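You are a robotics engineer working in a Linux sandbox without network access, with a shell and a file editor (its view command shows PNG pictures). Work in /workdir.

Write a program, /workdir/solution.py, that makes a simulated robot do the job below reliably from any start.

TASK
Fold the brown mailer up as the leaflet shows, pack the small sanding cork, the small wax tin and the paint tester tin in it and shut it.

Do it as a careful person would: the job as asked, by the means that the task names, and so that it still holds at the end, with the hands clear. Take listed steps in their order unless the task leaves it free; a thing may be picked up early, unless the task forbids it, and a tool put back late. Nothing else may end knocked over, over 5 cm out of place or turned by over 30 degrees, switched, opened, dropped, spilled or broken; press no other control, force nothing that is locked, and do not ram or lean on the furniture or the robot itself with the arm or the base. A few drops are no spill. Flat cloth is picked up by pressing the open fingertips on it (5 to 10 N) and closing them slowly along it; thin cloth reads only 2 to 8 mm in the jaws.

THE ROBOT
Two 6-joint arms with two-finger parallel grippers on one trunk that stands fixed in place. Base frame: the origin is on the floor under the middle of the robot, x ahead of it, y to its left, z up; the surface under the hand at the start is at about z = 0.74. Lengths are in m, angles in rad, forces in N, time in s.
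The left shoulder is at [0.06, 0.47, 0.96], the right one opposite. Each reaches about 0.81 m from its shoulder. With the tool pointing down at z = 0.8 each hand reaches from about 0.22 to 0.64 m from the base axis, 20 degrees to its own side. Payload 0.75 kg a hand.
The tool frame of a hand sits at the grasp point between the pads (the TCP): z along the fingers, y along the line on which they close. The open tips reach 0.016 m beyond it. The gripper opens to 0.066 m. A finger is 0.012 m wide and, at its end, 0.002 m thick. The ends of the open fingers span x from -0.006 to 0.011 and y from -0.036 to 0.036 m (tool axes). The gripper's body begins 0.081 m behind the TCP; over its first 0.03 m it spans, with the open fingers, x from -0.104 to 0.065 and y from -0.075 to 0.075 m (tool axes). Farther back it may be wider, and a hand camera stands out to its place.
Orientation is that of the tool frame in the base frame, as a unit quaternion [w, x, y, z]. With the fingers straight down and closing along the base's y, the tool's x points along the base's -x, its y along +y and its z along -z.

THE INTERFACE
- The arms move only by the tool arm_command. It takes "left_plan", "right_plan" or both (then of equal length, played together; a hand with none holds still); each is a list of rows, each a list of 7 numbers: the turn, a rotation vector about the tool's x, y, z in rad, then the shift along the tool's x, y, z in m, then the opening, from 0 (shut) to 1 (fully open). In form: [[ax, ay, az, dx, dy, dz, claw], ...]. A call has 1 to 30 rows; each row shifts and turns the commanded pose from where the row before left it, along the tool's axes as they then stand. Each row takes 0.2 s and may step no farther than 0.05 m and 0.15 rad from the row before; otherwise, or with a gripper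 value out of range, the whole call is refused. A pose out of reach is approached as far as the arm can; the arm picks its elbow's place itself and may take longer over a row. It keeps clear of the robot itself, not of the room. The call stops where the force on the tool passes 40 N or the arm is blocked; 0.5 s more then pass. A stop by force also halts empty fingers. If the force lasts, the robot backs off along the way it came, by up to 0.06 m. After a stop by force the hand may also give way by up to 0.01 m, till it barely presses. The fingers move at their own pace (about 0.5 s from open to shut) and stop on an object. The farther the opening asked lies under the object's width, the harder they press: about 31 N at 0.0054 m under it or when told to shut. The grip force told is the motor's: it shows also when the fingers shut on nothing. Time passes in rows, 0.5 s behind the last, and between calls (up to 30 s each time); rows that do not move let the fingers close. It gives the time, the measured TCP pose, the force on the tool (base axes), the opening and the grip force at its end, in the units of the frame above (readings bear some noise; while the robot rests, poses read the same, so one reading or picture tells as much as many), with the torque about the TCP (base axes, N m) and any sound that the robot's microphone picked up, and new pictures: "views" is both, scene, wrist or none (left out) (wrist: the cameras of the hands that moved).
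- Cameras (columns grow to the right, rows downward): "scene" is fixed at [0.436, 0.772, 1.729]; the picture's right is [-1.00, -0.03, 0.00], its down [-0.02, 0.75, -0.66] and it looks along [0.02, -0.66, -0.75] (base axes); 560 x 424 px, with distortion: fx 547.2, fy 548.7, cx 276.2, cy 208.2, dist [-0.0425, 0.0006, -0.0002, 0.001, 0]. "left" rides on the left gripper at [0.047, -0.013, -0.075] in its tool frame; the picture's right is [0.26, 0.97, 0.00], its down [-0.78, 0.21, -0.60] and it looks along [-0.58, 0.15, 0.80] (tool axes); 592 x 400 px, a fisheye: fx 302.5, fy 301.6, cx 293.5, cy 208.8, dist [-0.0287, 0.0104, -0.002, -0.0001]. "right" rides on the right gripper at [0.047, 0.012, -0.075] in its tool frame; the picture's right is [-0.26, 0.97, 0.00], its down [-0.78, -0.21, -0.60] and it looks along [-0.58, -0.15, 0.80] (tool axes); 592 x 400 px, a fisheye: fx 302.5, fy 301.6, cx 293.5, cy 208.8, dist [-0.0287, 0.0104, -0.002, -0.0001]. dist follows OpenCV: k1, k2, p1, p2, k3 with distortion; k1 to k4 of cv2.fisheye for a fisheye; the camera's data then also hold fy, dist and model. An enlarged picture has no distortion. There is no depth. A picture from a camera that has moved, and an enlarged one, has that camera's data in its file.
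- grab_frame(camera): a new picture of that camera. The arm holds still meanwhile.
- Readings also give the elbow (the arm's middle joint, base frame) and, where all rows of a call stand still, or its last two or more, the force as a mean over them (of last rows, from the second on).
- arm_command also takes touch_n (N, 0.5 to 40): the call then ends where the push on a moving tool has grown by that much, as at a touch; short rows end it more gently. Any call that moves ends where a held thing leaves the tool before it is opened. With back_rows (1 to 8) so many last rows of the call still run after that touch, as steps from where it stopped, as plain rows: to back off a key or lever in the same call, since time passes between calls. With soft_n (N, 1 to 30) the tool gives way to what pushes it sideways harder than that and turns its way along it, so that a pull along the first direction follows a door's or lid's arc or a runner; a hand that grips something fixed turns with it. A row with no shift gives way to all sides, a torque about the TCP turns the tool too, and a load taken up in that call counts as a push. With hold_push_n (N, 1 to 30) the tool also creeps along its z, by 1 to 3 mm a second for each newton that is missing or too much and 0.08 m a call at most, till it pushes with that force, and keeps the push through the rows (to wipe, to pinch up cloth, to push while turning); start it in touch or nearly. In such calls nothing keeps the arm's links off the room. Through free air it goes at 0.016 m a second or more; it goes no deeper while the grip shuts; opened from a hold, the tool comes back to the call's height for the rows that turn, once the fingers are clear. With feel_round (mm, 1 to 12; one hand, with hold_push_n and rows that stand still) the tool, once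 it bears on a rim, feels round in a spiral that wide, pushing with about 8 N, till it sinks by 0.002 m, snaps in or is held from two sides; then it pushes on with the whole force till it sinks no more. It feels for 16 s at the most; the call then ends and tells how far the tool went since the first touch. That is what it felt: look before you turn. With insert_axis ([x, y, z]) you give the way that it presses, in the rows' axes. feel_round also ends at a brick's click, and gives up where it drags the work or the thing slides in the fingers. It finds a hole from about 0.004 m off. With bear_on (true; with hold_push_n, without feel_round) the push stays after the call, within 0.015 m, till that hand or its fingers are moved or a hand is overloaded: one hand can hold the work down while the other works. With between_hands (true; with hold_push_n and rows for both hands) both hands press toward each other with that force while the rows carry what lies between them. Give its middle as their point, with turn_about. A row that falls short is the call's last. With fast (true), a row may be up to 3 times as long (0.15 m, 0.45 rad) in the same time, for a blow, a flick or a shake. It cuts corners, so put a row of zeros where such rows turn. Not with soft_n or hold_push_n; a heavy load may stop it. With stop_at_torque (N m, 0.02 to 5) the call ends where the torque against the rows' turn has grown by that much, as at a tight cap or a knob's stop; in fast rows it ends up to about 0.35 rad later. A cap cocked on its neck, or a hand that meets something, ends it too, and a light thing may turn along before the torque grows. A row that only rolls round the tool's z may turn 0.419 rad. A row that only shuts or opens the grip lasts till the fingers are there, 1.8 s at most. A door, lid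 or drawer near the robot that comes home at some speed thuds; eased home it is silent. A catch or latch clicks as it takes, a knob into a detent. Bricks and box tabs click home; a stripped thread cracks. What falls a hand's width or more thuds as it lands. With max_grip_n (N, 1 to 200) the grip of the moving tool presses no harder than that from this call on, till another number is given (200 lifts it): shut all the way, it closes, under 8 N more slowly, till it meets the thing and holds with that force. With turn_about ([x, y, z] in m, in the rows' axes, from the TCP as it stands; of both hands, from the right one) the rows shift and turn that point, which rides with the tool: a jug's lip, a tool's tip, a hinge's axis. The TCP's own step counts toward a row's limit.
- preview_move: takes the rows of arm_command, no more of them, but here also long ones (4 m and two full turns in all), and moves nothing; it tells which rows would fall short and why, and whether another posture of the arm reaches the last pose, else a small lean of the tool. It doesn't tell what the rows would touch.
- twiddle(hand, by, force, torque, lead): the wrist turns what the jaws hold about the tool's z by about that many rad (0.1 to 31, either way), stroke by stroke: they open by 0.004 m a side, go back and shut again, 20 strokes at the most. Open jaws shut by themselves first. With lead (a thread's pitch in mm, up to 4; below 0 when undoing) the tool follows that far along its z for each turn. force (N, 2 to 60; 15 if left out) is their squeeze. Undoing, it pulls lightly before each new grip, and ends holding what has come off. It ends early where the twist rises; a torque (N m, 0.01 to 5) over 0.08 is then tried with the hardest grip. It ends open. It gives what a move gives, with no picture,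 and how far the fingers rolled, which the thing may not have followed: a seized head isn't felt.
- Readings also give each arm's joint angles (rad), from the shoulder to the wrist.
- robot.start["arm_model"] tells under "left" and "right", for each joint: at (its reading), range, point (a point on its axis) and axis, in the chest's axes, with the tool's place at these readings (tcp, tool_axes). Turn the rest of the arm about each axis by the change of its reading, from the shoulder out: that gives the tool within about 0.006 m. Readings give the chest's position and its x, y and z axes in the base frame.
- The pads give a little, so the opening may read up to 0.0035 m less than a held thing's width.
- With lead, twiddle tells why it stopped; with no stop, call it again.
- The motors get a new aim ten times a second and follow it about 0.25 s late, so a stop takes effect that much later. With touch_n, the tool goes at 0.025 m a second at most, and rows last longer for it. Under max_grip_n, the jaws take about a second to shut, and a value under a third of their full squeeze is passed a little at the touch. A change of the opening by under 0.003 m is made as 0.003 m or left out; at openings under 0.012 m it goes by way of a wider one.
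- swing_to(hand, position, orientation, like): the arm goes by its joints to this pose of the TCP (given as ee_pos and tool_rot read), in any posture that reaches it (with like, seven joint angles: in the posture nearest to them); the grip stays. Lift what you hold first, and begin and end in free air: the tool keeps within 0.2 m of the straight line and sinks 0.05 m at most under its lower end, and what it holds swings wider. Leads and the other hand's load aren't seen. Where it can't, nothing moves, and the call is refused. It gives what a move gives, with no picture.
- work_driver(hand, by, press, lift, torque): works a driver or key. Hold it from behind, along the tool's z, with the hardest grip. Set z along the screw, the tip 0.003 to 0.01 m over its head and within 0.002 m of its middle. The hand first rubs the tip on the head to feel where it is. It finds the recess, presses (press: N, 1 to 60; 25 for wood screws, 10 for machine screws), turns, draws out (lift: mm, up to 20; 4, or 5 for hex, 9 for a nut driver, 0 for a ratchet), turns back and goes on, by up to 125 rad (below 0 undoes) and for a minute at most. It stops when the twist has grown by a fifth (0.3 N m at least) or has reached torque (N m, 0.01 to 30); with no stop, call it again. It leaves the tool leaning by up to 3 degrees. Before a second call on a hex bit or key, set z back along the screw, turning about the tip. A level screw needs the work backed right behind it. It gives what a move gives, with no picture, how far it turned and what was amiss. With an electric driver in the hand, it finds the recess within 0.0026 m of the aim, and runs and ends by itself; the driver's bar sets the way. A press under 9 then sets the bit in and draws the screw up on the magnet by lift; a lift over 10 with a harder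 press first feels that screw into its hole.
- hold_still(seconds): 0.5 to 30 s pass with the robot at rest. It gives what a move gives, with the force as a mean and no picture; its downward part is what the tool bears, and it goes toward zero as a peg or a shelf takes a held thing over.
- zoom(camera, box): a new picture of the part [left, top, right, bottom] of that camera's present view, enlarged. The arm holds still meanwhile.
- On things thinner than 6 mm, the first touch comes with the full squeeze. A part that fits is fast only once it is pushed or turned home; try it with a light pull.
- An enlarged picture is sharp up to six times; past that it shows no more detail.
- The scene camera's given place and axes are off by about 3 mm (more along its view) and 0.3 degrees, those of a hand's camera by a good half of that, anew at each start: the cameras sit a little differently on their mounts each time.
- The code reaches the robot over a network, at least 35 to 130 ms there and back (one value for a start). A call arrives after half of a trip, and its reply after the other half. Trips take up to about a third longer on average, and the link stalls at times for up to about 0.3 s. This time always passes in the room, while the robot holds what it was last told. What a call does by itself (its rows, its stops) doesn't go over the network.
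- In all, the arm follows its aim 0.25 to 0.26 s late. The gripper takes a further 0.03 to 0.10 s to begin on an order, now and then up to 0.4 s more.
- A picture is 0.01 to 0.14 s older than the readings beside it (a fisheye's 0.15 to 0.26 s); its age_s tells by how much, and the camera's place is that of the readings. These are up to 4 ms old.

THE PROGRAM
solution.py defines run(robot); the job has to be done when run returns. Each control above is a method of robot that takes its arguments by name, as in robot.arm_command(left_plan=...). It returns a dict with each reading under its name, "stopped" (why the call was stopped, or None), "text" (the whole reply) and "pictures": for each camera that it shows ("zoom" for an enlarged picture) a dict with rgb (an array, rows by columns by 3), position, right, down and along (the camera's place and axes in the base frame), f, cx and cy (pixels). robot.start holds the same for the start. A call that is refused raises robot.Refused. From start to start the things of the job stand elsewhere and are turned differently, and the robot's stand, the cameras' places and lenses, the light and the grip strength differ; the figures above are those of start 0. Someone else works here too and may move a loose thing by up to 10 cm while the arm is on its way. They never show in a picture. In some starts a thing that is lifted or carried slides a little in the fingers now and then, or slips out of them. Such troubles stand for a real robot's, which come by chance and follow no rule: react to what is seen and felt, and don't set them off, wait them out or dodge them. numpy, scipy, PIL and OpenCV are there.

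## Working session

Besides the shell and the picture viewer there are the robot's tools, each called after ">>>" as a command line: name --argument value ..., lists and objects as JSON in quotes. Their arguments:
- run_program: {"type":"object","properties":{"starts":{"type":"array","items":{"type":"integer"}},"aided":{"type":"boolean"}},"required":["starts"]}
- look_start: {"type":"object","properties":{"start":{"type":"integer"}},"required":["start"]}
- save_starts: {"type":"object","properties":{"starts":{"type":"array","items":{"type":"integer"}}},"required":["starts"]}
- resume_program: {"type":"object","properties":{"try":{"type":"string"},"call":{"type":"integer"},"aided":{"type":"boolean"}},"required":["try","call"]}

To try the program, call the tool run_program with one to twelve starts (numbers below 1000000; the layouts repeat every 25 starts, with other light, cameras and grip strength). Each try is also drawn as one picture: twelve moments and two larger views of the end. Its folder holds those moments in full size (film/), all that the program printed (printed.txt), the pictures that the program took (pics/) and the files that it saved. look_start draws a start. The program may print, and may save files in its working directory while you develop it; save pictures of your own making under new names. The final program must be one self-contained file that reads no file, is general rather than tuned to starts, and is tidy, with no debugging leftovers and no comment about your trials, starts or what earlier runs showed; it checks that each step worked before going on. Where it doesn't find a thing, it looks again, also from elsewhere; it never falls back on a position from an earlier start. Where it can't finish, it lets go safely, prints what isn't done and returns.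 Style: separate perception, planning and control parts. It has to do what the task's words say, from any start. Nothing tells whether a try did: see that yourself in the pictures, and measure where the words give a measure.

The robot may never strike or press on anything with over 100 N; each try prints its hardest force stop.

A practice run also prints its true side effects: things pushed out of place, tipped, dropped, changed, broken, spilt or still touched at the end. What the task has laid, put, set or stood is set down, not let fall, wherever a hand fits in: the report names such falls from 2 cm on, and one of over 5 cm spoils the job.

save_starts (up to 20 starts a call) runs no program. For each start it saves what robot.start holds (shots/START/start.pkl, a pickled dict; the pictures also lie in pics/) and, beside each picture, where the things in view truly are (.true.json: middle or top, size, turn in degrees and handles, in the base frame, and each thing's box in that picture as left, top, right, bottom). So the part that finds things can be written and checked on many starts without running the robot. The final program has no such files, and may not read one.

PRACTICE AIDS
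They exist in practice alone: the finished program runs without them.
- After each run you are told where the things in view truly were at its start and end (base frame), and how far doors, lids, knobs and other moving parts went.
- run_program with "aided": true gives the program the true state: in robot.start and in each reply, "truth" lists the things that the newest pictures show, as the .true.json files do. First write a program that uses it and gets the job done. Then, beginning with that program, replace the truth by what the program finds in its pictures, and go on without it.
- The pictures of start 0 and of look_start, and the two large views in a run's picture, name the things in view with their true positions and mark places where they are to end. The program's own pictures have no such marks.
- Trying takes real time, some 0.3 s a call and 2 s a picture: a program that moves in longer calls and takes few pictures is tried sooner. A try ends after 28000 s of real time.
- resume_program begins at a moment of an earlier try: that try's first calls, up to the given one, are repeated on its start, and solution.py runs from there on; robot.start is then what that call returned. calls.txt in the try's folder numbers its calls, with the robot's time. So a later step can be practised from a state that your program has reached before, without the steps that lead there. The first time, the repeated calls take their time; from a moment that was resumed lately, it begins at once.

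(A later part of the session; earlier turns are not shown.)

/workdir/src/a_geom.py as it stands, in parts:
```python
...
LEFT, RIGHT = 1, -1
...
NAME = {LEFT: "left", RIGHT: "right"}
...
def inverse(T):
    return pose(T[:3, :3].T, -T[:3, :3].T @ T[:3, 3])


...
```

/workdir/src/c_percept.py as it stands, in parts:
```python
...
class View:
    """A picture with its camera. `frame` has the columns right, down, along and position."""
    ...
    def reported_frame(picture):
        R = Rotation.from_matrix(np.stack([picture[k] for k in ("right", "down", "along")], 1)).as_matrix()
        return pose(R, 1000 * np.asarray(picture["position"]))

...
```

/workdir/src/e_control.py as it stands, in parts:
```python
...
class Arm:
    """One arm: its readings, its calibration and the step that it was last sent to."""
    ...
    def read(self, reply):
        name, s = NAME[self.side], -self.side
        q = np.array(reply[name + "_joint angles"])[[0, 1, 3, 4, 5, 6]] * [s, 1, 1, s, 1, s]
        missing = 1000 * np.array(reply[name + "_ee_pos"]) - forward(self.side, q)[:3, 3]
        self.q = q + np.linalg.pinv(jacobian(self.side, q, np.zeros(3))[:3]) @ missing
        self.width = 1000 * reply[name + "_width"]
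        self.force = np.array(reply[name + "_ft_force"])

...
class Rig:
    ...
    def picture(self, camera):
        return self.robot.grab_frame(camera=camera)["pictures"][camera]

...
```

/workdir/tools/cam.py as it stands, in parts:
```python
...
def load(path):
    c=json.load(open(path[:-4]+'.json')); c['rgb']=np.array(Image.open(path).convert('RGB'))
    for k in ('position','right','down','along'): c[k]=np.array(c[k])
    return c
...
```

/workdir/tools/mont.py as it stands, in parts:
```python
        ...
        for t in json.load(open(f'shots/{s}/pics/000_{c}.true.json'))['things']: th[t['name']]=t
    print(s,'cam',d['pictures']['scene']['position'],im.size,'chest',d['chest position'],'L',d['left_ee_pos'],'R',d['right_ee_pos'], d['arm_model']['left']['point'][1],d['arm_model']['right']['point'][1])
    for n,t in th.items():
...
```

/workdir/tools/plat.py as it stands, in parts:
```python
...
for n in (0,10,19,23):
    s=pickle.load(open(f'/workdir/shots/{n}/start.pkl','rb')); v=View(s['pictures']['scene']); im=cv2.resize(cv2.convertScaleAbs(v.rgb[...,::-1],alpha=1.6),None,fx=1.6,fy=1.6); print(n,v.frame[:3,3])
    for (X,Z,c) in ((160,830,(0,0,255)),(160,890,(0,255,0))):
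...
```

View /workdir/view/a.png

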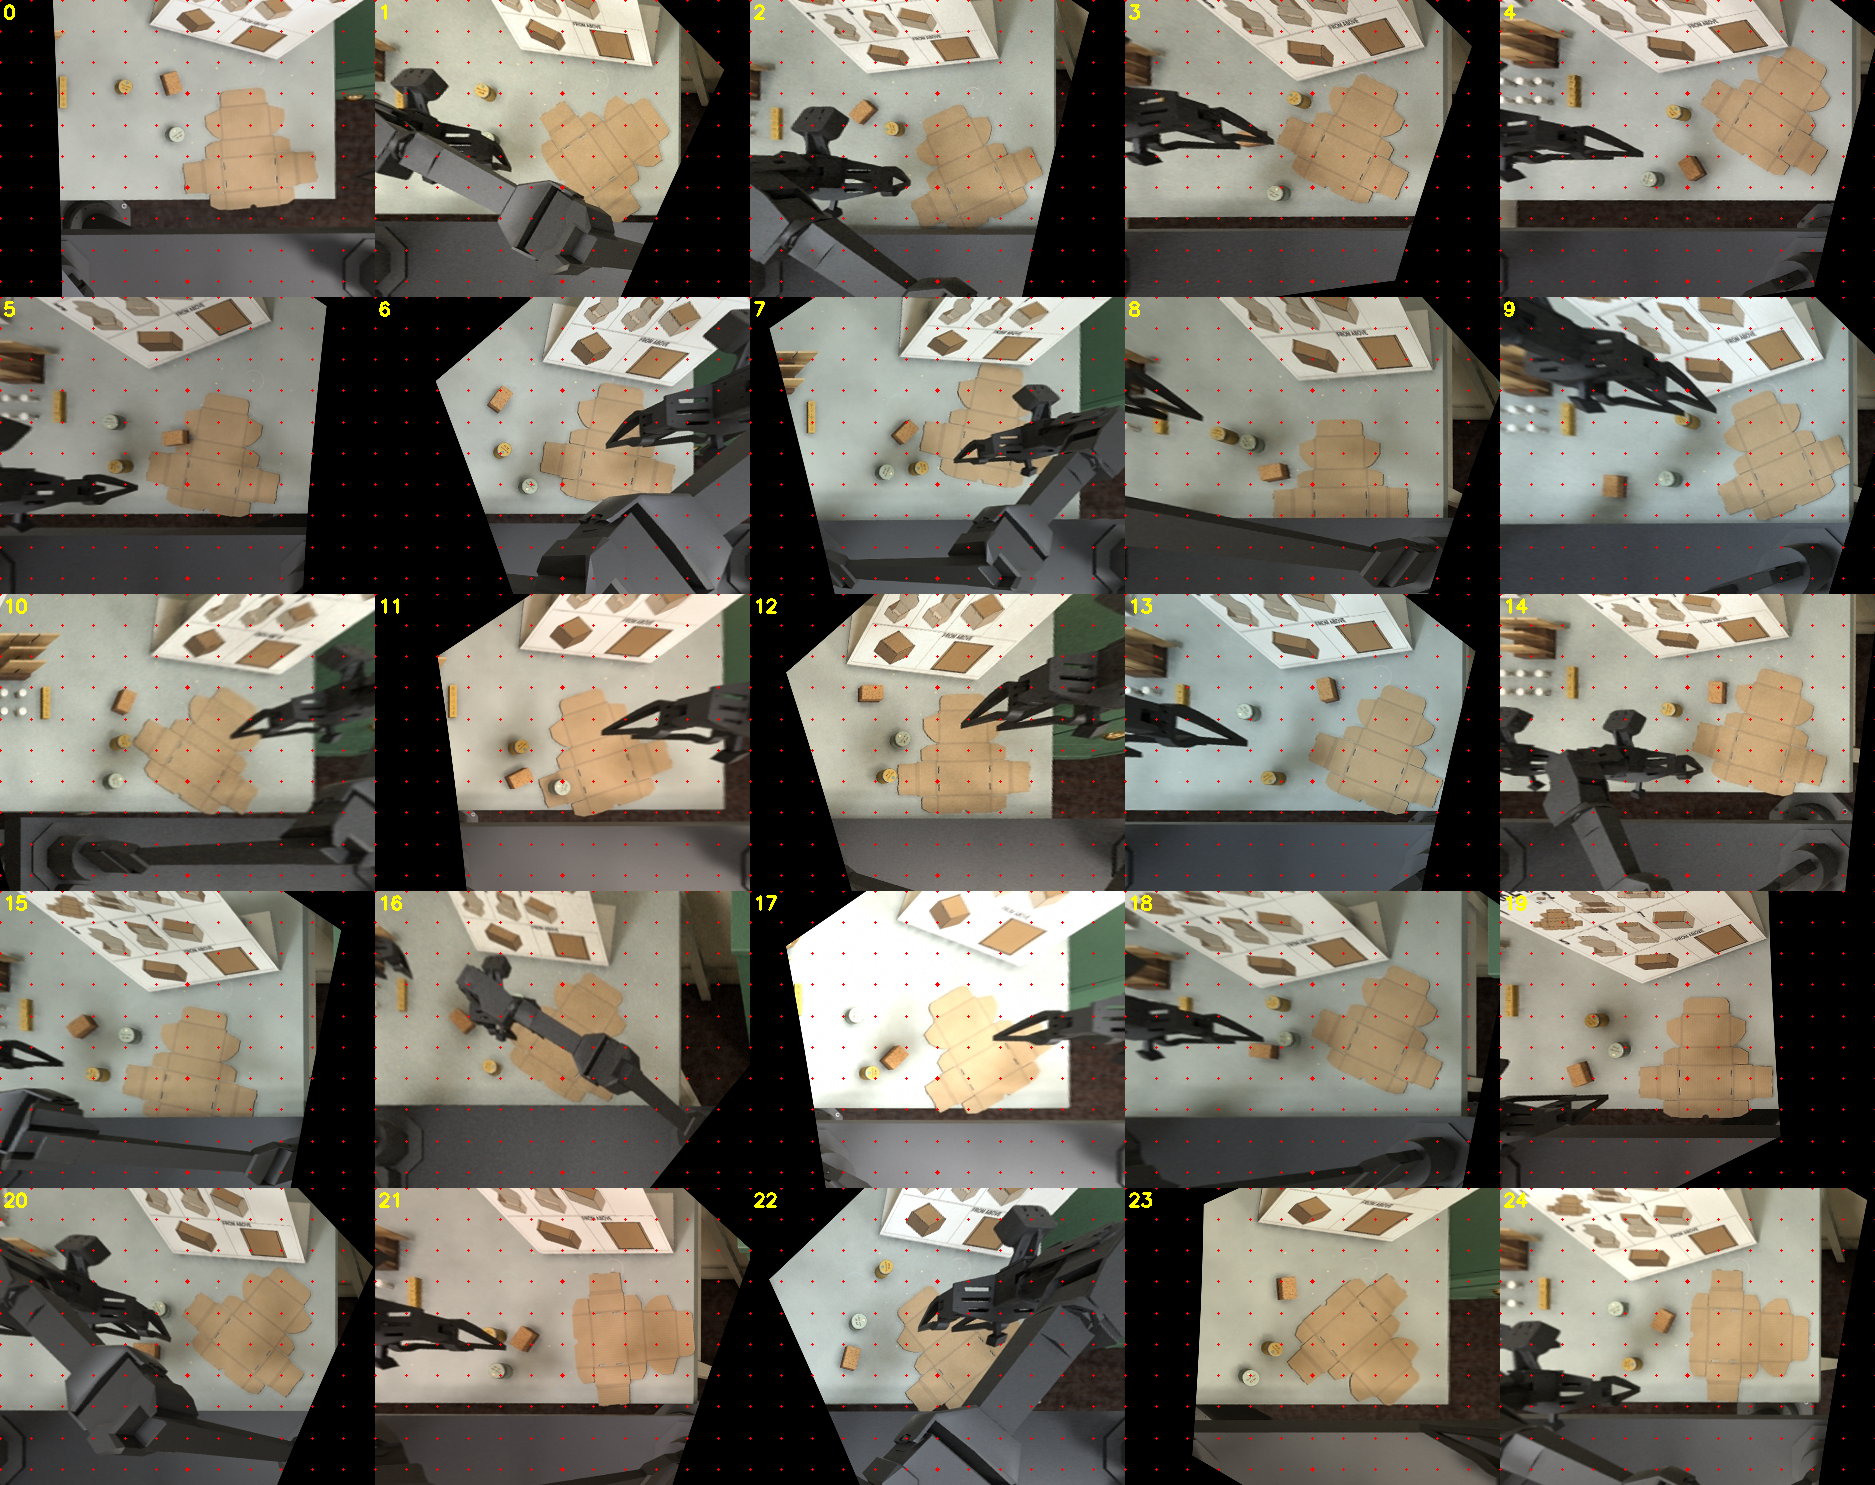

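```bash
cd /workdir && cat runs/026*/log.txt | cut -c1-170; ls runs/054*/ runs/054*/pics; tail -5 runs/054*/calls.txt | cut -c1-200; cat runs/054*/pics/*zoom*.json | head -c 700; python3 - <<'E'
import json
t=json.load(open('/workdir/shots/0/pics/000_scene.true.json'))
print(t.keys())
for k,v in t.items():
    if isinstance(v,list):
        for x in v[:4]+v[-2:]: print(x)
E
df -h /workdir | tail -1
```

```text
70 r [ 76 100  25] miss [ 0.4 -0.8 -0.4] f [-0.1  0.4  0.8] w36 back=34 beR=25 box [0.317, -0.009, 0.741] -89.0 0
71 r [ 76 100  25] miss [ 1.1 -2.1  0.5] f [-0.3  0.7  0. ] w2 beR=23 box [0.317, -0.01, 0.742] -89.0 0
72 r [95 92 33] miss [-1.1 -2.1  1.4] f [ 1.3 -0.7 -2.5] w2 front=1 back=88 beR=3 box [0.343, -0.008, 0.742] -81.0 0
73 r [113  85  24] miss [ 2.5 -0.9  2.9] f [ 2.1 -2.5 -3.8] w3 back=139 beR=-15 box [0.371, -0.006, 0.742] -72.0 1
75 r [140  81  33] miss [ 2.6 -1.   3.7] f [ 1.  -1.3 -2.2] w2 back=86 feR=1 beR=4 oR=3 tR=4 box [0.37, -0.012, 0.759] -68.0 8
76 r [180  96  33] miss [-0.1 -3.   3. ] f [ 1.  -0.1 -0.6] w2 back=85 tR=3 box [0.426, -0.007, 0.757] -81.0 7
77 r [180  93  36] miss [1.1 0.4 0.8] f [ 0.4 -0.5  0.1] w36 back=81 iL=2 beR=3 tR=1 box [0.427, -0.008, 0.746] -82.0 2
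78 r [191 156 111] miss [ 1.3 -0.4  0.2] f [-0.7  0.4  0. ] w36 tL=2 
CHECKPOINT back2 80 t None real 56
82 l [-16  56  17] miss [-0.3  0.3 -0. ] f [-0.2  0.5  0.8] w36 oL=2 
83 l [-16  56   7] miss [-0.7 -0.4 -0.6] f [ 0.8 -0.8 -5.4] w36 tL=10 iL=9 oR=1 box [0.427, -0.008, 0.741] -82.0 0
84 l [-16  56   6] miss [-2.1  0.1 -0.2] f [  3.8  -5.5 -21.6] w36  
86 r [-78 107  13] miss [1.2 0.8 0.4] f [ 1.9 -1.8 -4.9] w62  
87 r [-78 107   3] miss [ 2.4 -0.5  1.8] f [ 0.2 -0.7 -9. ] w62  
88 r [-78 107   5] miss [ 1.7 -1.   0.2] f [-0.8  0.6 -1.4] w62  
89 r [-78 103   5] miss [-1.  -1.1  0.8] f [  1.2  -6.8 -10.4] w64  
90 r [-78  93  27] miss [-0.8  0.7 -1.8] f [ 0.5 -4.7  1.8] w64 front=0 feR=35 
91 r [-79 108  36] miss [ 0.9 -0.  -0.1] f [-0.1  0.1  0. ] w62 feR=12 
92 r [-77 101 130] miss [ 0.1 -0.2  0.2] f [ 0.8 -0.5 -1.1] w62  
94 r [-82 129  39] miss [ 0.  -0.9  0.8] f [-0.   0.5  0.4] w62  
95 r [-90  85  32] miss [0.8 0.2 0.4] f [ 0.2 -0.5 -0.4] w62 feR=23 
96 r [-92  91   8] miss [ 1.5 -0.1  0.8] f [ 0.1 -0.5 -2.5] w2 front=4 feR=48 box [0.427, -0.007, 0.741] -82.0 0
97 r [-68  91  37] miss [-1.7 -4.2 -0.8] f [-0.8  2.6  3.3] w2 front=54 box [0.426, -0.007, 0.741] -82.0 0
98 r [-86  91  24] miss [-1.4 -1.9 -2.3] f [0.3 0.7 2.3] w2 front=22 box [0.426, -0.008, 0.742] -82.0 0
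99 r [-87  89  21] miss [-0.   0.1  0.1] f [ 0.8 -0.8 -0.5] w36 feR=25 box [0.426, -0.008, 0.741] -82.0 0
100 r [-87 132 102] miss [0.7 0.2 0. ] f [ 0.9 -1.2 -2.5] w36 feR=24 
101 l [-18 136  92] miss [ 0.1 -1.3  1.4] f [ 0.9 -0.9 -1. ] w36 tL=3 iL=2 box [0.425, -0.004, 0.745] -82.0 2
CHECKPOINT front1 101 t 181.9 real 115
103 r [-81 101  20] miss [-0.5  0.3 -0.2] f [ 3.6 -3.5 -4.3] w36  
104 r [-81 101  20] miss [ 1.6  1.  -0. ] f [-0.7  0.1 -0.7] w2  box [0.426, -0.004, 0.746] -82.0 2
105 r [-54  98  33] miss [-0.3 -2.7  2.3] f [ 1.7 -0.7 -3. ] w2 front=78 feR=8 oR=2 box [0.429, 0.002, 0.747] -84.0 3
106 r [-29  94  24] miss [ 0.3 -3.6  4.3] f [ 0.9  0.2 -1.2] w2 front=140 feL=-4 oL=1 iL=1 feR=-21 box [0.439, 0.003, 0.747] -88.0 3
108 r [-57  91  33] miss [1.2 0.5 0.3] f [-0.9  0.7  2.2] w2 front=82 feL=-0 oL=2 tL=4 iL=3 feR=-6 box [0.439, 0.003, 0.746] -89.0 2
109 r [-77  88  33] miss [ 1.5  0.2 -0. ] f [ 1.5 -1.9 -1.9] w2 tL=2 iL=2 feR=-3 box [0.425, 0.001, 0.747] -92.0 3
110 r [-75  88  33] miss [ 0.2 -0.7  0.8] f [ 1.  -0.9 -1.8] w36  box [0.424, 0.0, 0.747] -92.0 3
111 r [-94 148 108] miss [-0.2 -0.5 -1.2] f [-1.1  1.1  0.3] w36  
CHECKPOINT front2 113 t None real 164
runs/054_start19/:
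calls.txt
ck_shut.pkl
ck_tuck.pkl
ck_wings.pkl
film
film.png
log.txt
pics
printed.txt
solution.py

runs/054_start19/pics:
461_zoom.json
461_zoom.png
473_zoom.json
473_zoom.png
485_zoom.json
485_zoom.png
411 820.3 s arm_command
412 821.8 s arm_command
413 826.5 s arm_command
414 847.1 s hold_still
415 847.1 s zoom
{"position": [0.5364, -0.6507, 1.4257], "right": [0.9988, 0.0481, 0.0], "down": [0.0295, -0.6128, -0.7897], "along": [-0.038, 0.7888, -0.6135], "f": 1299.8, "cx": 387.3, "cy": 109.4, "age_s": 0.099}{"position": [0.5364, -0.6507, 1.4257], "right": [0.9988, 0.0481, 0.0], "down": [0.0295, -0.6128, -0.7897], "along": [-0.038, 0.7888, -0.6135], "f": 1299.8, "cx": 387.3, "cy": 109.4, "age_s": 0.103}{"position": [0.5364, -0.6507, 1.4257], "right": [0.9988, 0.0481, 0.0], "down": [0.0295, -0.6128, -0.7897], "along": [-0.038, 0.7888, -0.6135], "f": 1299.8, "cx": 387.3, "cy": 109.4, "age_s": 0.089}dict_keys(['time_s', 'things'])
{'name': 'brown mailer', 'centre': [0.346, -0.193, 0.741], 'size': [0.176, 0.108, 0.003], 'yaw': -85.0, 'tilt': 0, 'foot_top_z': [0.74, 0.743], 'box': [298, 155, 350, 208]}
{'name': 'small sanding cork', 'centre': [0.631, 0.061, 0.749], 'size': [0.044, 0.068, 0.019], 'yaw': 108.0, 'tilt': 0, 'foot_top_z': [0.74, 0.759], 'box': [180, 246, 215, 273]}
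{'name': 'brown mailer inside', 'top': [0.35, -0.193, 0.743], 'size': [0.132, 0.081], 'yaw': -85.0}
{'name': 'small wax tin', 'centre': [0.469, 0.052, 0.75], 'size': [0.05, 0.05, 0.02], 'yaw': -54.0, 'tilt': 0, 'foot_top_z': [0.74, 0.76], 'box': [259, 245, 282, 268]}
{'name': 'brown mailer left front ear', 'centre': [0.255, -0.092, 0.741], 'handles': [[0.257, -0.074, 0.741]], 'moves': 'turns', 'axis': [1.0, 0.09, 0.0], 'pivot': [0.255, -0.116, 0.741], 'now': -0.0, 'shut_open': [90.0, 0.0], 'box': [351, 204, 373, 221]}
{'name': 'brown mailer right inner wall', 'centre': [0.361, -0.374, 0.741], 'handles': [[0.363, -0.395, 0.741]], 'moves': 'turns', 'axis': [-1.0, -0.09, 0.0], 'pivot': [0.359, -0.346, 0.741], 'now': 0.0, 'shut_open': [90.0, 0.0], 'box': [296, 125, 335, 141]}
/dev/vda        252G  1.9G   80G   3% /
```

```bash
cd /workdir && cat runs/054*/log.txt | cut -c1-150 | head -70; cat tools/opt.py; cat tools/ed.py
```

```text
346 l [-10  80  75] miss [0.2 0.3 0.6] f [ 0.6 -1.  -2. ] w50 front=89 back=90 feL=90 beL=90 oL=90 tL=81 iL=98 wL=1 feR=90 beR=90 oR=90 tR=84 iR=96 bo
348 l [-10  80  65] miss [ 0.8  3.  -0.7] f [  1.   -1.6 -12.6] w50  box 425 36 744 yaw -89 tilt 2
hold [-36.2  86.9  59.9]
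352 r [ 30  62 114] miss [-6.2 -5.5 -2.1] f [-2.1  4.   1.4] w2 lid=-3 wR=118 box 423 36 742 yaw -90 tilt 0
354 r [ 28  88 114] miss [ 1.2  1.3 -0.9] f [-2.8  2.2  2.6] w24 lid=-0 wR=69 
359 r [ 50  62 117] miss [-1.  -2.1  2.4] f [-1.2 -0.5 -0.3] w44 wR=117 box 423 37 744 yaw -90 tilt 2
360 r [ 55  44 117] miss [-1.4 -2.6  2.1] f [ 0.4 -2.3 -1.5] w9 wR=169 
362 r [ 55 105 117] miss [-0.5 -0.3 -1.2] f [-1.   1.1  0.6] w33 wR=94 
364 l [ -9 136 133] miss [ 0.3  0.4 -0.7] f [-0.5  0.2 -0.2] w50  box 425 41 741 yaw -87 tilt 0
370 r [-10  80  67] miss [-0.7  4.3  0.2] f [  3.4  -4.2 -12.5] w49  box 425 41 749 yaw -87 tilt 5
hold [-37.6  88.6  62.5]
373 l [ 56 106 113] miss [ 1.3 -0.8  2.6] f [ 0.4 -0.5 -0.8] w2 lid=-2 
374 l [ 32  62 114] miss [-8.  -4.4 -4. ] f [0.3 1.8 0.3] w2 lid=-6 wL=117 box 421 39 744 yaw -85 tilt 2
376 l [ 30  88 114] miss [ 0.1  0.6 -0.5] f [-1.5  1.2  1.2] w24 lid=-1 wL=68 
380 l [ 49  90 118] miss [-0.2  0.6  0.4] f [ 0.5 -0.8 -0.3] w44 wL=73 
381 l [ 50  62 118] miss [-1.6 -0.7  0.5] f [-0.5 -1.6 -0.6] w44 wL=120 box 422 37 744 yaw -87 tilt 2
382 l [ 55  44 117] miss [4.9 3.5 1.6] f [-0.8 -3.4 -0.7] w10 wL=167 box 427 35 744 yaw -89 tilt 2
384 l [ 55 105 117] miss [-0.7  0.2 -1.1] f [0.  0.1 0.4] w34 wL=94 box 427 35 742 yaw -89 tilt 1
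CHECKPOINT wings 385 t 756.0 real 255
389 l [ 24  57 161] miss [-2.3 -1.3  0.7] f [ 1.6 -1.1 -1.9] w2 lid=3 tuck=90 
391 l [ 31  57 182] miss [-0.9  0.7 -0.4] f [ 1.8 -2.  -0.7] w24 lid=1 tuck=52 box 428 33 741 yaw -90 tilt 0
CHECKPOINT tuck 393 t None real 307
396 l [ 11   6 155] miss [5.2 2.7 3.9] f [-0.2 -1.7 -1.7] w43 back=91 lid=14 tuck=58 
397 l [ -9   6 138] miss [3.6 1.  5.1] f [ 0.2 -1.6 -2.6] w43 lid=26 tuck=78 wR=98 
398 l [-19   5 121] miss [ 0.9 -0.5  5.4] f [ 1.5 -1.6 -6. ] w37 lid=37 tuck=91 wR=100 
399 l [-24   5 108] miss [-2.5 -2.3  2.6] f [ 3.  -2.2  0.1] w33 lid=48 tuck=105 wR=104 
400 l [-31   5  90] miss [-4.  -3.4  2.1] f [ 2.9 -1.8 -1.6] w32 lid=60 tuck=107 wR=115 
401 l [-34   5  83] miss [-1.4 -4.2  4.8] f [ 1.5 -0.5 -2.7] w31 lid=63 tuck=105 wR=120 
  call 402 {'stopped': 'stopped in row 2 (left hand): the held thing left the tool; the commanded pose is now the measured one'}
403 l [-37   5  77] miss [ 0.6 -2.9  5. ] f [ 0.7 -0.4 -1.6] w28 lid=69 tuck=103 tR=85 iR=94 wR=98 box 431 36 741 yaw -88 tilt 0
405 l [-31  10  77] miss [-0.5 -6.  10.4] f [ 0.4  0.1 -7. ] w0 lid=75 tuck=100 wR=94 box 441 36 741 yaw -89 tilt 0
406 l [-32  10  69] miss [ 1.4 -6.  10.4] f [-1.8  2.7 -4.8] w0 lid=78 tuck=98 
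407 l [-33  10  62] miss [ 1.6 -5.6 12.2] f [ 0.2  0.1 -8.5] w0 lid=82 tuck=96 
408 l [-33  10  62] miss [-0.5 -0.4  0.1] f [-2.   2.8 -4.6] w0 lid=88 tuck=91 box 440 38 741 yaw -89 tilt 0
410 l [-20  10 104] miss [ 3.  -1.9  8.1] f [-2.4  2.7 -3.2] w0 lid=90 tuck=90 
411 l [-18  16 205] miss [ 0.9 -1.  10.4] f [-0.8  0.6 -5.3] w0  
412 r [ -7 132 137] miss [ 1.1 -1.7  9.5] f [ 1.8 -1.8 -3.2] w50  
 
CHECKPOINT shut 415 t None real 409
# parameter search for strokes
import os; os.environ['OMP_NUM_THREADS']='1'; os.environ['OPENBLAS_NUM_THREADS']='1'
exec(open('/workdir/tools/clear.py').read())
import multiprocessing as mp
def rate(frames,ign=(),tips=(),lim=14):
    "frames: (mailer,{side:step in base}); ign: panels fingers may touch; tips: panels tips may touch. Returns sorted margins"
    w,Q=check('',frames,lim=lim,skip=tuple(tips)+tuple(ign),quiet=True)
    c=[(round(float(d),1),f'{a}/{b}@{i}') for (a,b),(d,i) in w.items() if not (a[1:4] in('fin','tip') and b in ign)]
    c=[(((d*2+4 if d>0 else d*8+4) if n[1:4] in('fin','tip') and '/plat' not in n else d),n) for d,n in c]
    for s,q in Q.items():
        if not q: continue
        q=np.array(q); L='LR'[s<0]
        c+=[((q[:,2].min()-12)*.8,L+'sing'),((125-q[:,2].max())*1.2,L+'q5'),((175-abs(q[:,[1,3]]).max())*.8,L+'q46'),((603-q[:,0].max())/2,L+'reach')]
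        if len(q)>1 and abs(np.diff(q[:,1:],axis=0)).max()>150: c.append((-30,L+'flip'))
    return sorted((round(float(d),1),n) for d,n in c)
def cost(c,lim=14): return sum(max(0,lim-d)**2*(1 if i==0 else .25) for i,(d,n) in enumerate(c))
def _ev(p): 
    c=_F(**p); return cost(c)+_REG(p),c
def optimise(F,space,n=240,rounds=5,seed=0,top=3,reg=lambda p:0,init=()):
    global _F,_REG; _F=F; _REG=reg; rng=np.random.default_rng(seed); R=[]
    with mp.Pool() as pool:
        for r in range(rounds):
            P=list(init) if r==0 else []
            for i in range(n if r==0 else n//2):
                if r==0: P.append({k:(v[rng.integers(len(v))] if isinstance(v,list) else round(rng.uniform(*v))) for k,v in space.items()})
                else:
                    b=R[min(int(rng.exponential(4)),len(R)-1)][2]
                    P.append({k:(b[k] if isinstance(v,list) else round(np.clip(b[k]+rng.normal()*(v[1]-v[0])*.2/r,*v))) for k,v in space.items()})
            R+=[(*e,p) for e,p in zip(pool.map(_ev,P),P)]; R.sort(key=lambda t:t[0])
    for e,c,p in R[:top]: print('%.0f'%e,' '.join(f'{k}={v}' for k,v in p.items()),[x for x in c[:4] if x[0]<14])
    return R[0][2]
def B(m,side,s): return s.mirrored(side).placed(m.frame)
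def sub(f,a,b,n=1):
    f='/workdir/'+f; s=open(f).read(); assert s.count(a)>=1,(f,a); assert n==0 or s.count(a)==n,(f,a,s.count(a)); open(f,'w').write(s.replace(a,b))
```

```bash
cd /workdir && cat > /tmp/t.py <<'E'
import glob,pickle,json
exec(''.join(open(f).read() for f in sorted(glob.glob('/workdir/src/[a-e]*.py'))))
np.set_printoptions(precision=3,suppress=True,linewidth=200)
for n in range(0,25,2):
    s=pickle.load(open(f'/workdir/shots/{n}/start.pkl','rb')); o=[]
    for side in (LEFT,):
        a=Arm(side,s); p=s['pictures'][NAME[side]]; m=inverse(a.pose)@View.reported_frame(p); o+=[m[:3,3].round(1),m[:3,2],p['f'],p['rgb'].shape,p.get('model')]
    p=s['pictures']['scene']
    print(n,*o,s['chest position'],s['chest axes'][0],p['position'],p['f'],p['rgb'].shape)
E
python3 /tmp/t.py; ls runs/020*/pics | head -30; head -20 runs/020*/calls.txt
```

```text
0 [ 47.7 -12.8 -76.2] [-0.578  0.153  0.802] 302.5 (400, 592, 3) fisheye [0.0001, -0.0, 0.96] [1.0, 0.0004, 0.0] [0.436 0.772 1.729] 547.2 (424, 560, 3)
2 [ 47.8 -12.9 -76.4] [-0.578  0.153  0.802] 302.5 (400, 592, 3) fisheye [-0.0001, -0.0001, 0.9599] [1.0, 0.0004, 0.0] [ 0.355 -0.552  1.53 ] 442.1 (424, 560, 3)
4 [ 47.6 -13.  -76.2] [-0.578  0.154  0.802] 302.5 (400, 592, 3) fisheye [-0.0001, -0.0002, 0.9601] [1.0, 0.0004, 0.0] [ 0.276 -0.906  1.42 ] 509.0 (424, 560, 3)
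6 [ 47.7 -13.  -76. ] [-0.577  0.155  0.802] 302.5 (400, 592, 3) fisheye [0.0002, 0.0002, 0.9601] [1.0, 0.0004, 0.0] [0.163 0.603 1.434] 540.6 (424, 560, 3)
8 [ 47.1 -13.7 -76.6] [-0.575  0.152  0.804] 302.5 (400, 592, 3) fisheye [0.0001, 0.0, 0.9601] [1.0, 0.0, 0.0] [ 0.099 -0.798  1.367] 437.9 (424, 560, 3)
10 [ 46.3 -12.2 -76.2] [-0.578  0.154  0.801] 302.5 (400, 592, 3) fisheye [0.0001, 0.0001, 0.9599] [1.0, 0.0004, 0.0] [0.049 1.327 1.734] 547.2 (424, 560, 3)
12 [ 46.5 -12.1 -76.1] [-0.577  0.154  0.802] 302.5 (400, 592, 3) fisheye [0.0001, -0.0001, 0.9599] [1.0, 0.0, 0.0] [0.177 0.72  1.365] 481.1 (424, 560, 3)
14 [ 46.8 -13.1 -76.4] [-0.576  0.152  0.803] 302.5 (400, 592, 3) fisheye [0.0001, 0.0, 0.96] [1.0, 0.0004, 0.0] [ 0.342 -0.963  1.736] 547.2 (424, 560, 3)
16 [ 47.9 -12.1 -76.2] [-0.578  0.153  0.802] 302.5 (400, 592, 3) fisheye [-0.0002, -0.0001, 0.9602] [1.0, 0.0, 0.0] [-0.259 -0.7    2.18 ] 547.2 (424, 560, 3)
18 [ 46.2 -12.9 -76.6] [-0.577  0.154  0.802] 302.5 (400, 592, 3) fisheye [-0.0001, -0.0001, 0.9598] [1.0, 0.0004, 0.0] [ 0.222 -1.118  1.562] 547.2 (424, 560, 3)
20 [ 47.6 -13.7 -76.5] [-0.577  0.154  0.802] 302.5 (400, 592, 3) fisheye [0.0001, -0.0001, 0.96] [1.0, 0.0, 0.0] [ 0.088 -0.713  1.535] 488.8 (424, 560, 3)
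22 [ 47.9 -12.6 -76.3] [-0.577  0.154  0.802] 302.5 (400, 592, 3) fisheye [-0.0001, -0.0001, 0.9602] [1.0, 0.0004, 0.0] [0.12  0.649 1.491] 521.2 (424, 560, 3)
24 [ 46.1 -13.1 -76.4] [-0.579  0.156  0.8  ] 302.5 (400, 592, 3) fisheye [0.0002, -0.0, 0.9599] [1.0, 0.0, 0.0] [ 0.345 -0.603  1.548] 416.1 (424, 560, 3)
079_zoom.json
079_zoom.png
083_zoom.json
083_zoom.png
088_zoom.json
088_zoom.png
1 1.8 s arm_command
2 4.3 s arm_command
3 5.4 s hold_still
4 5.4 s grab_frame
5 8.6 s arm_command
6 9.7 s hold_still
7 9.7 s grab_frame
8 11.8 s arm_command
9 12.8 s hold_still
10 12.9 s grab_frame
11 14.9 s arm_command
12 15.9 s hold_still
13 16.0 s grab_frame
14 19.8 s arm_command
15 20.9 s hold_still
16 20.9 s grab_frame
17 25.7 s arm_command
18 31.1 s arm_command
19 32.1 s hold_still
20 32.2 s grab_frame
```

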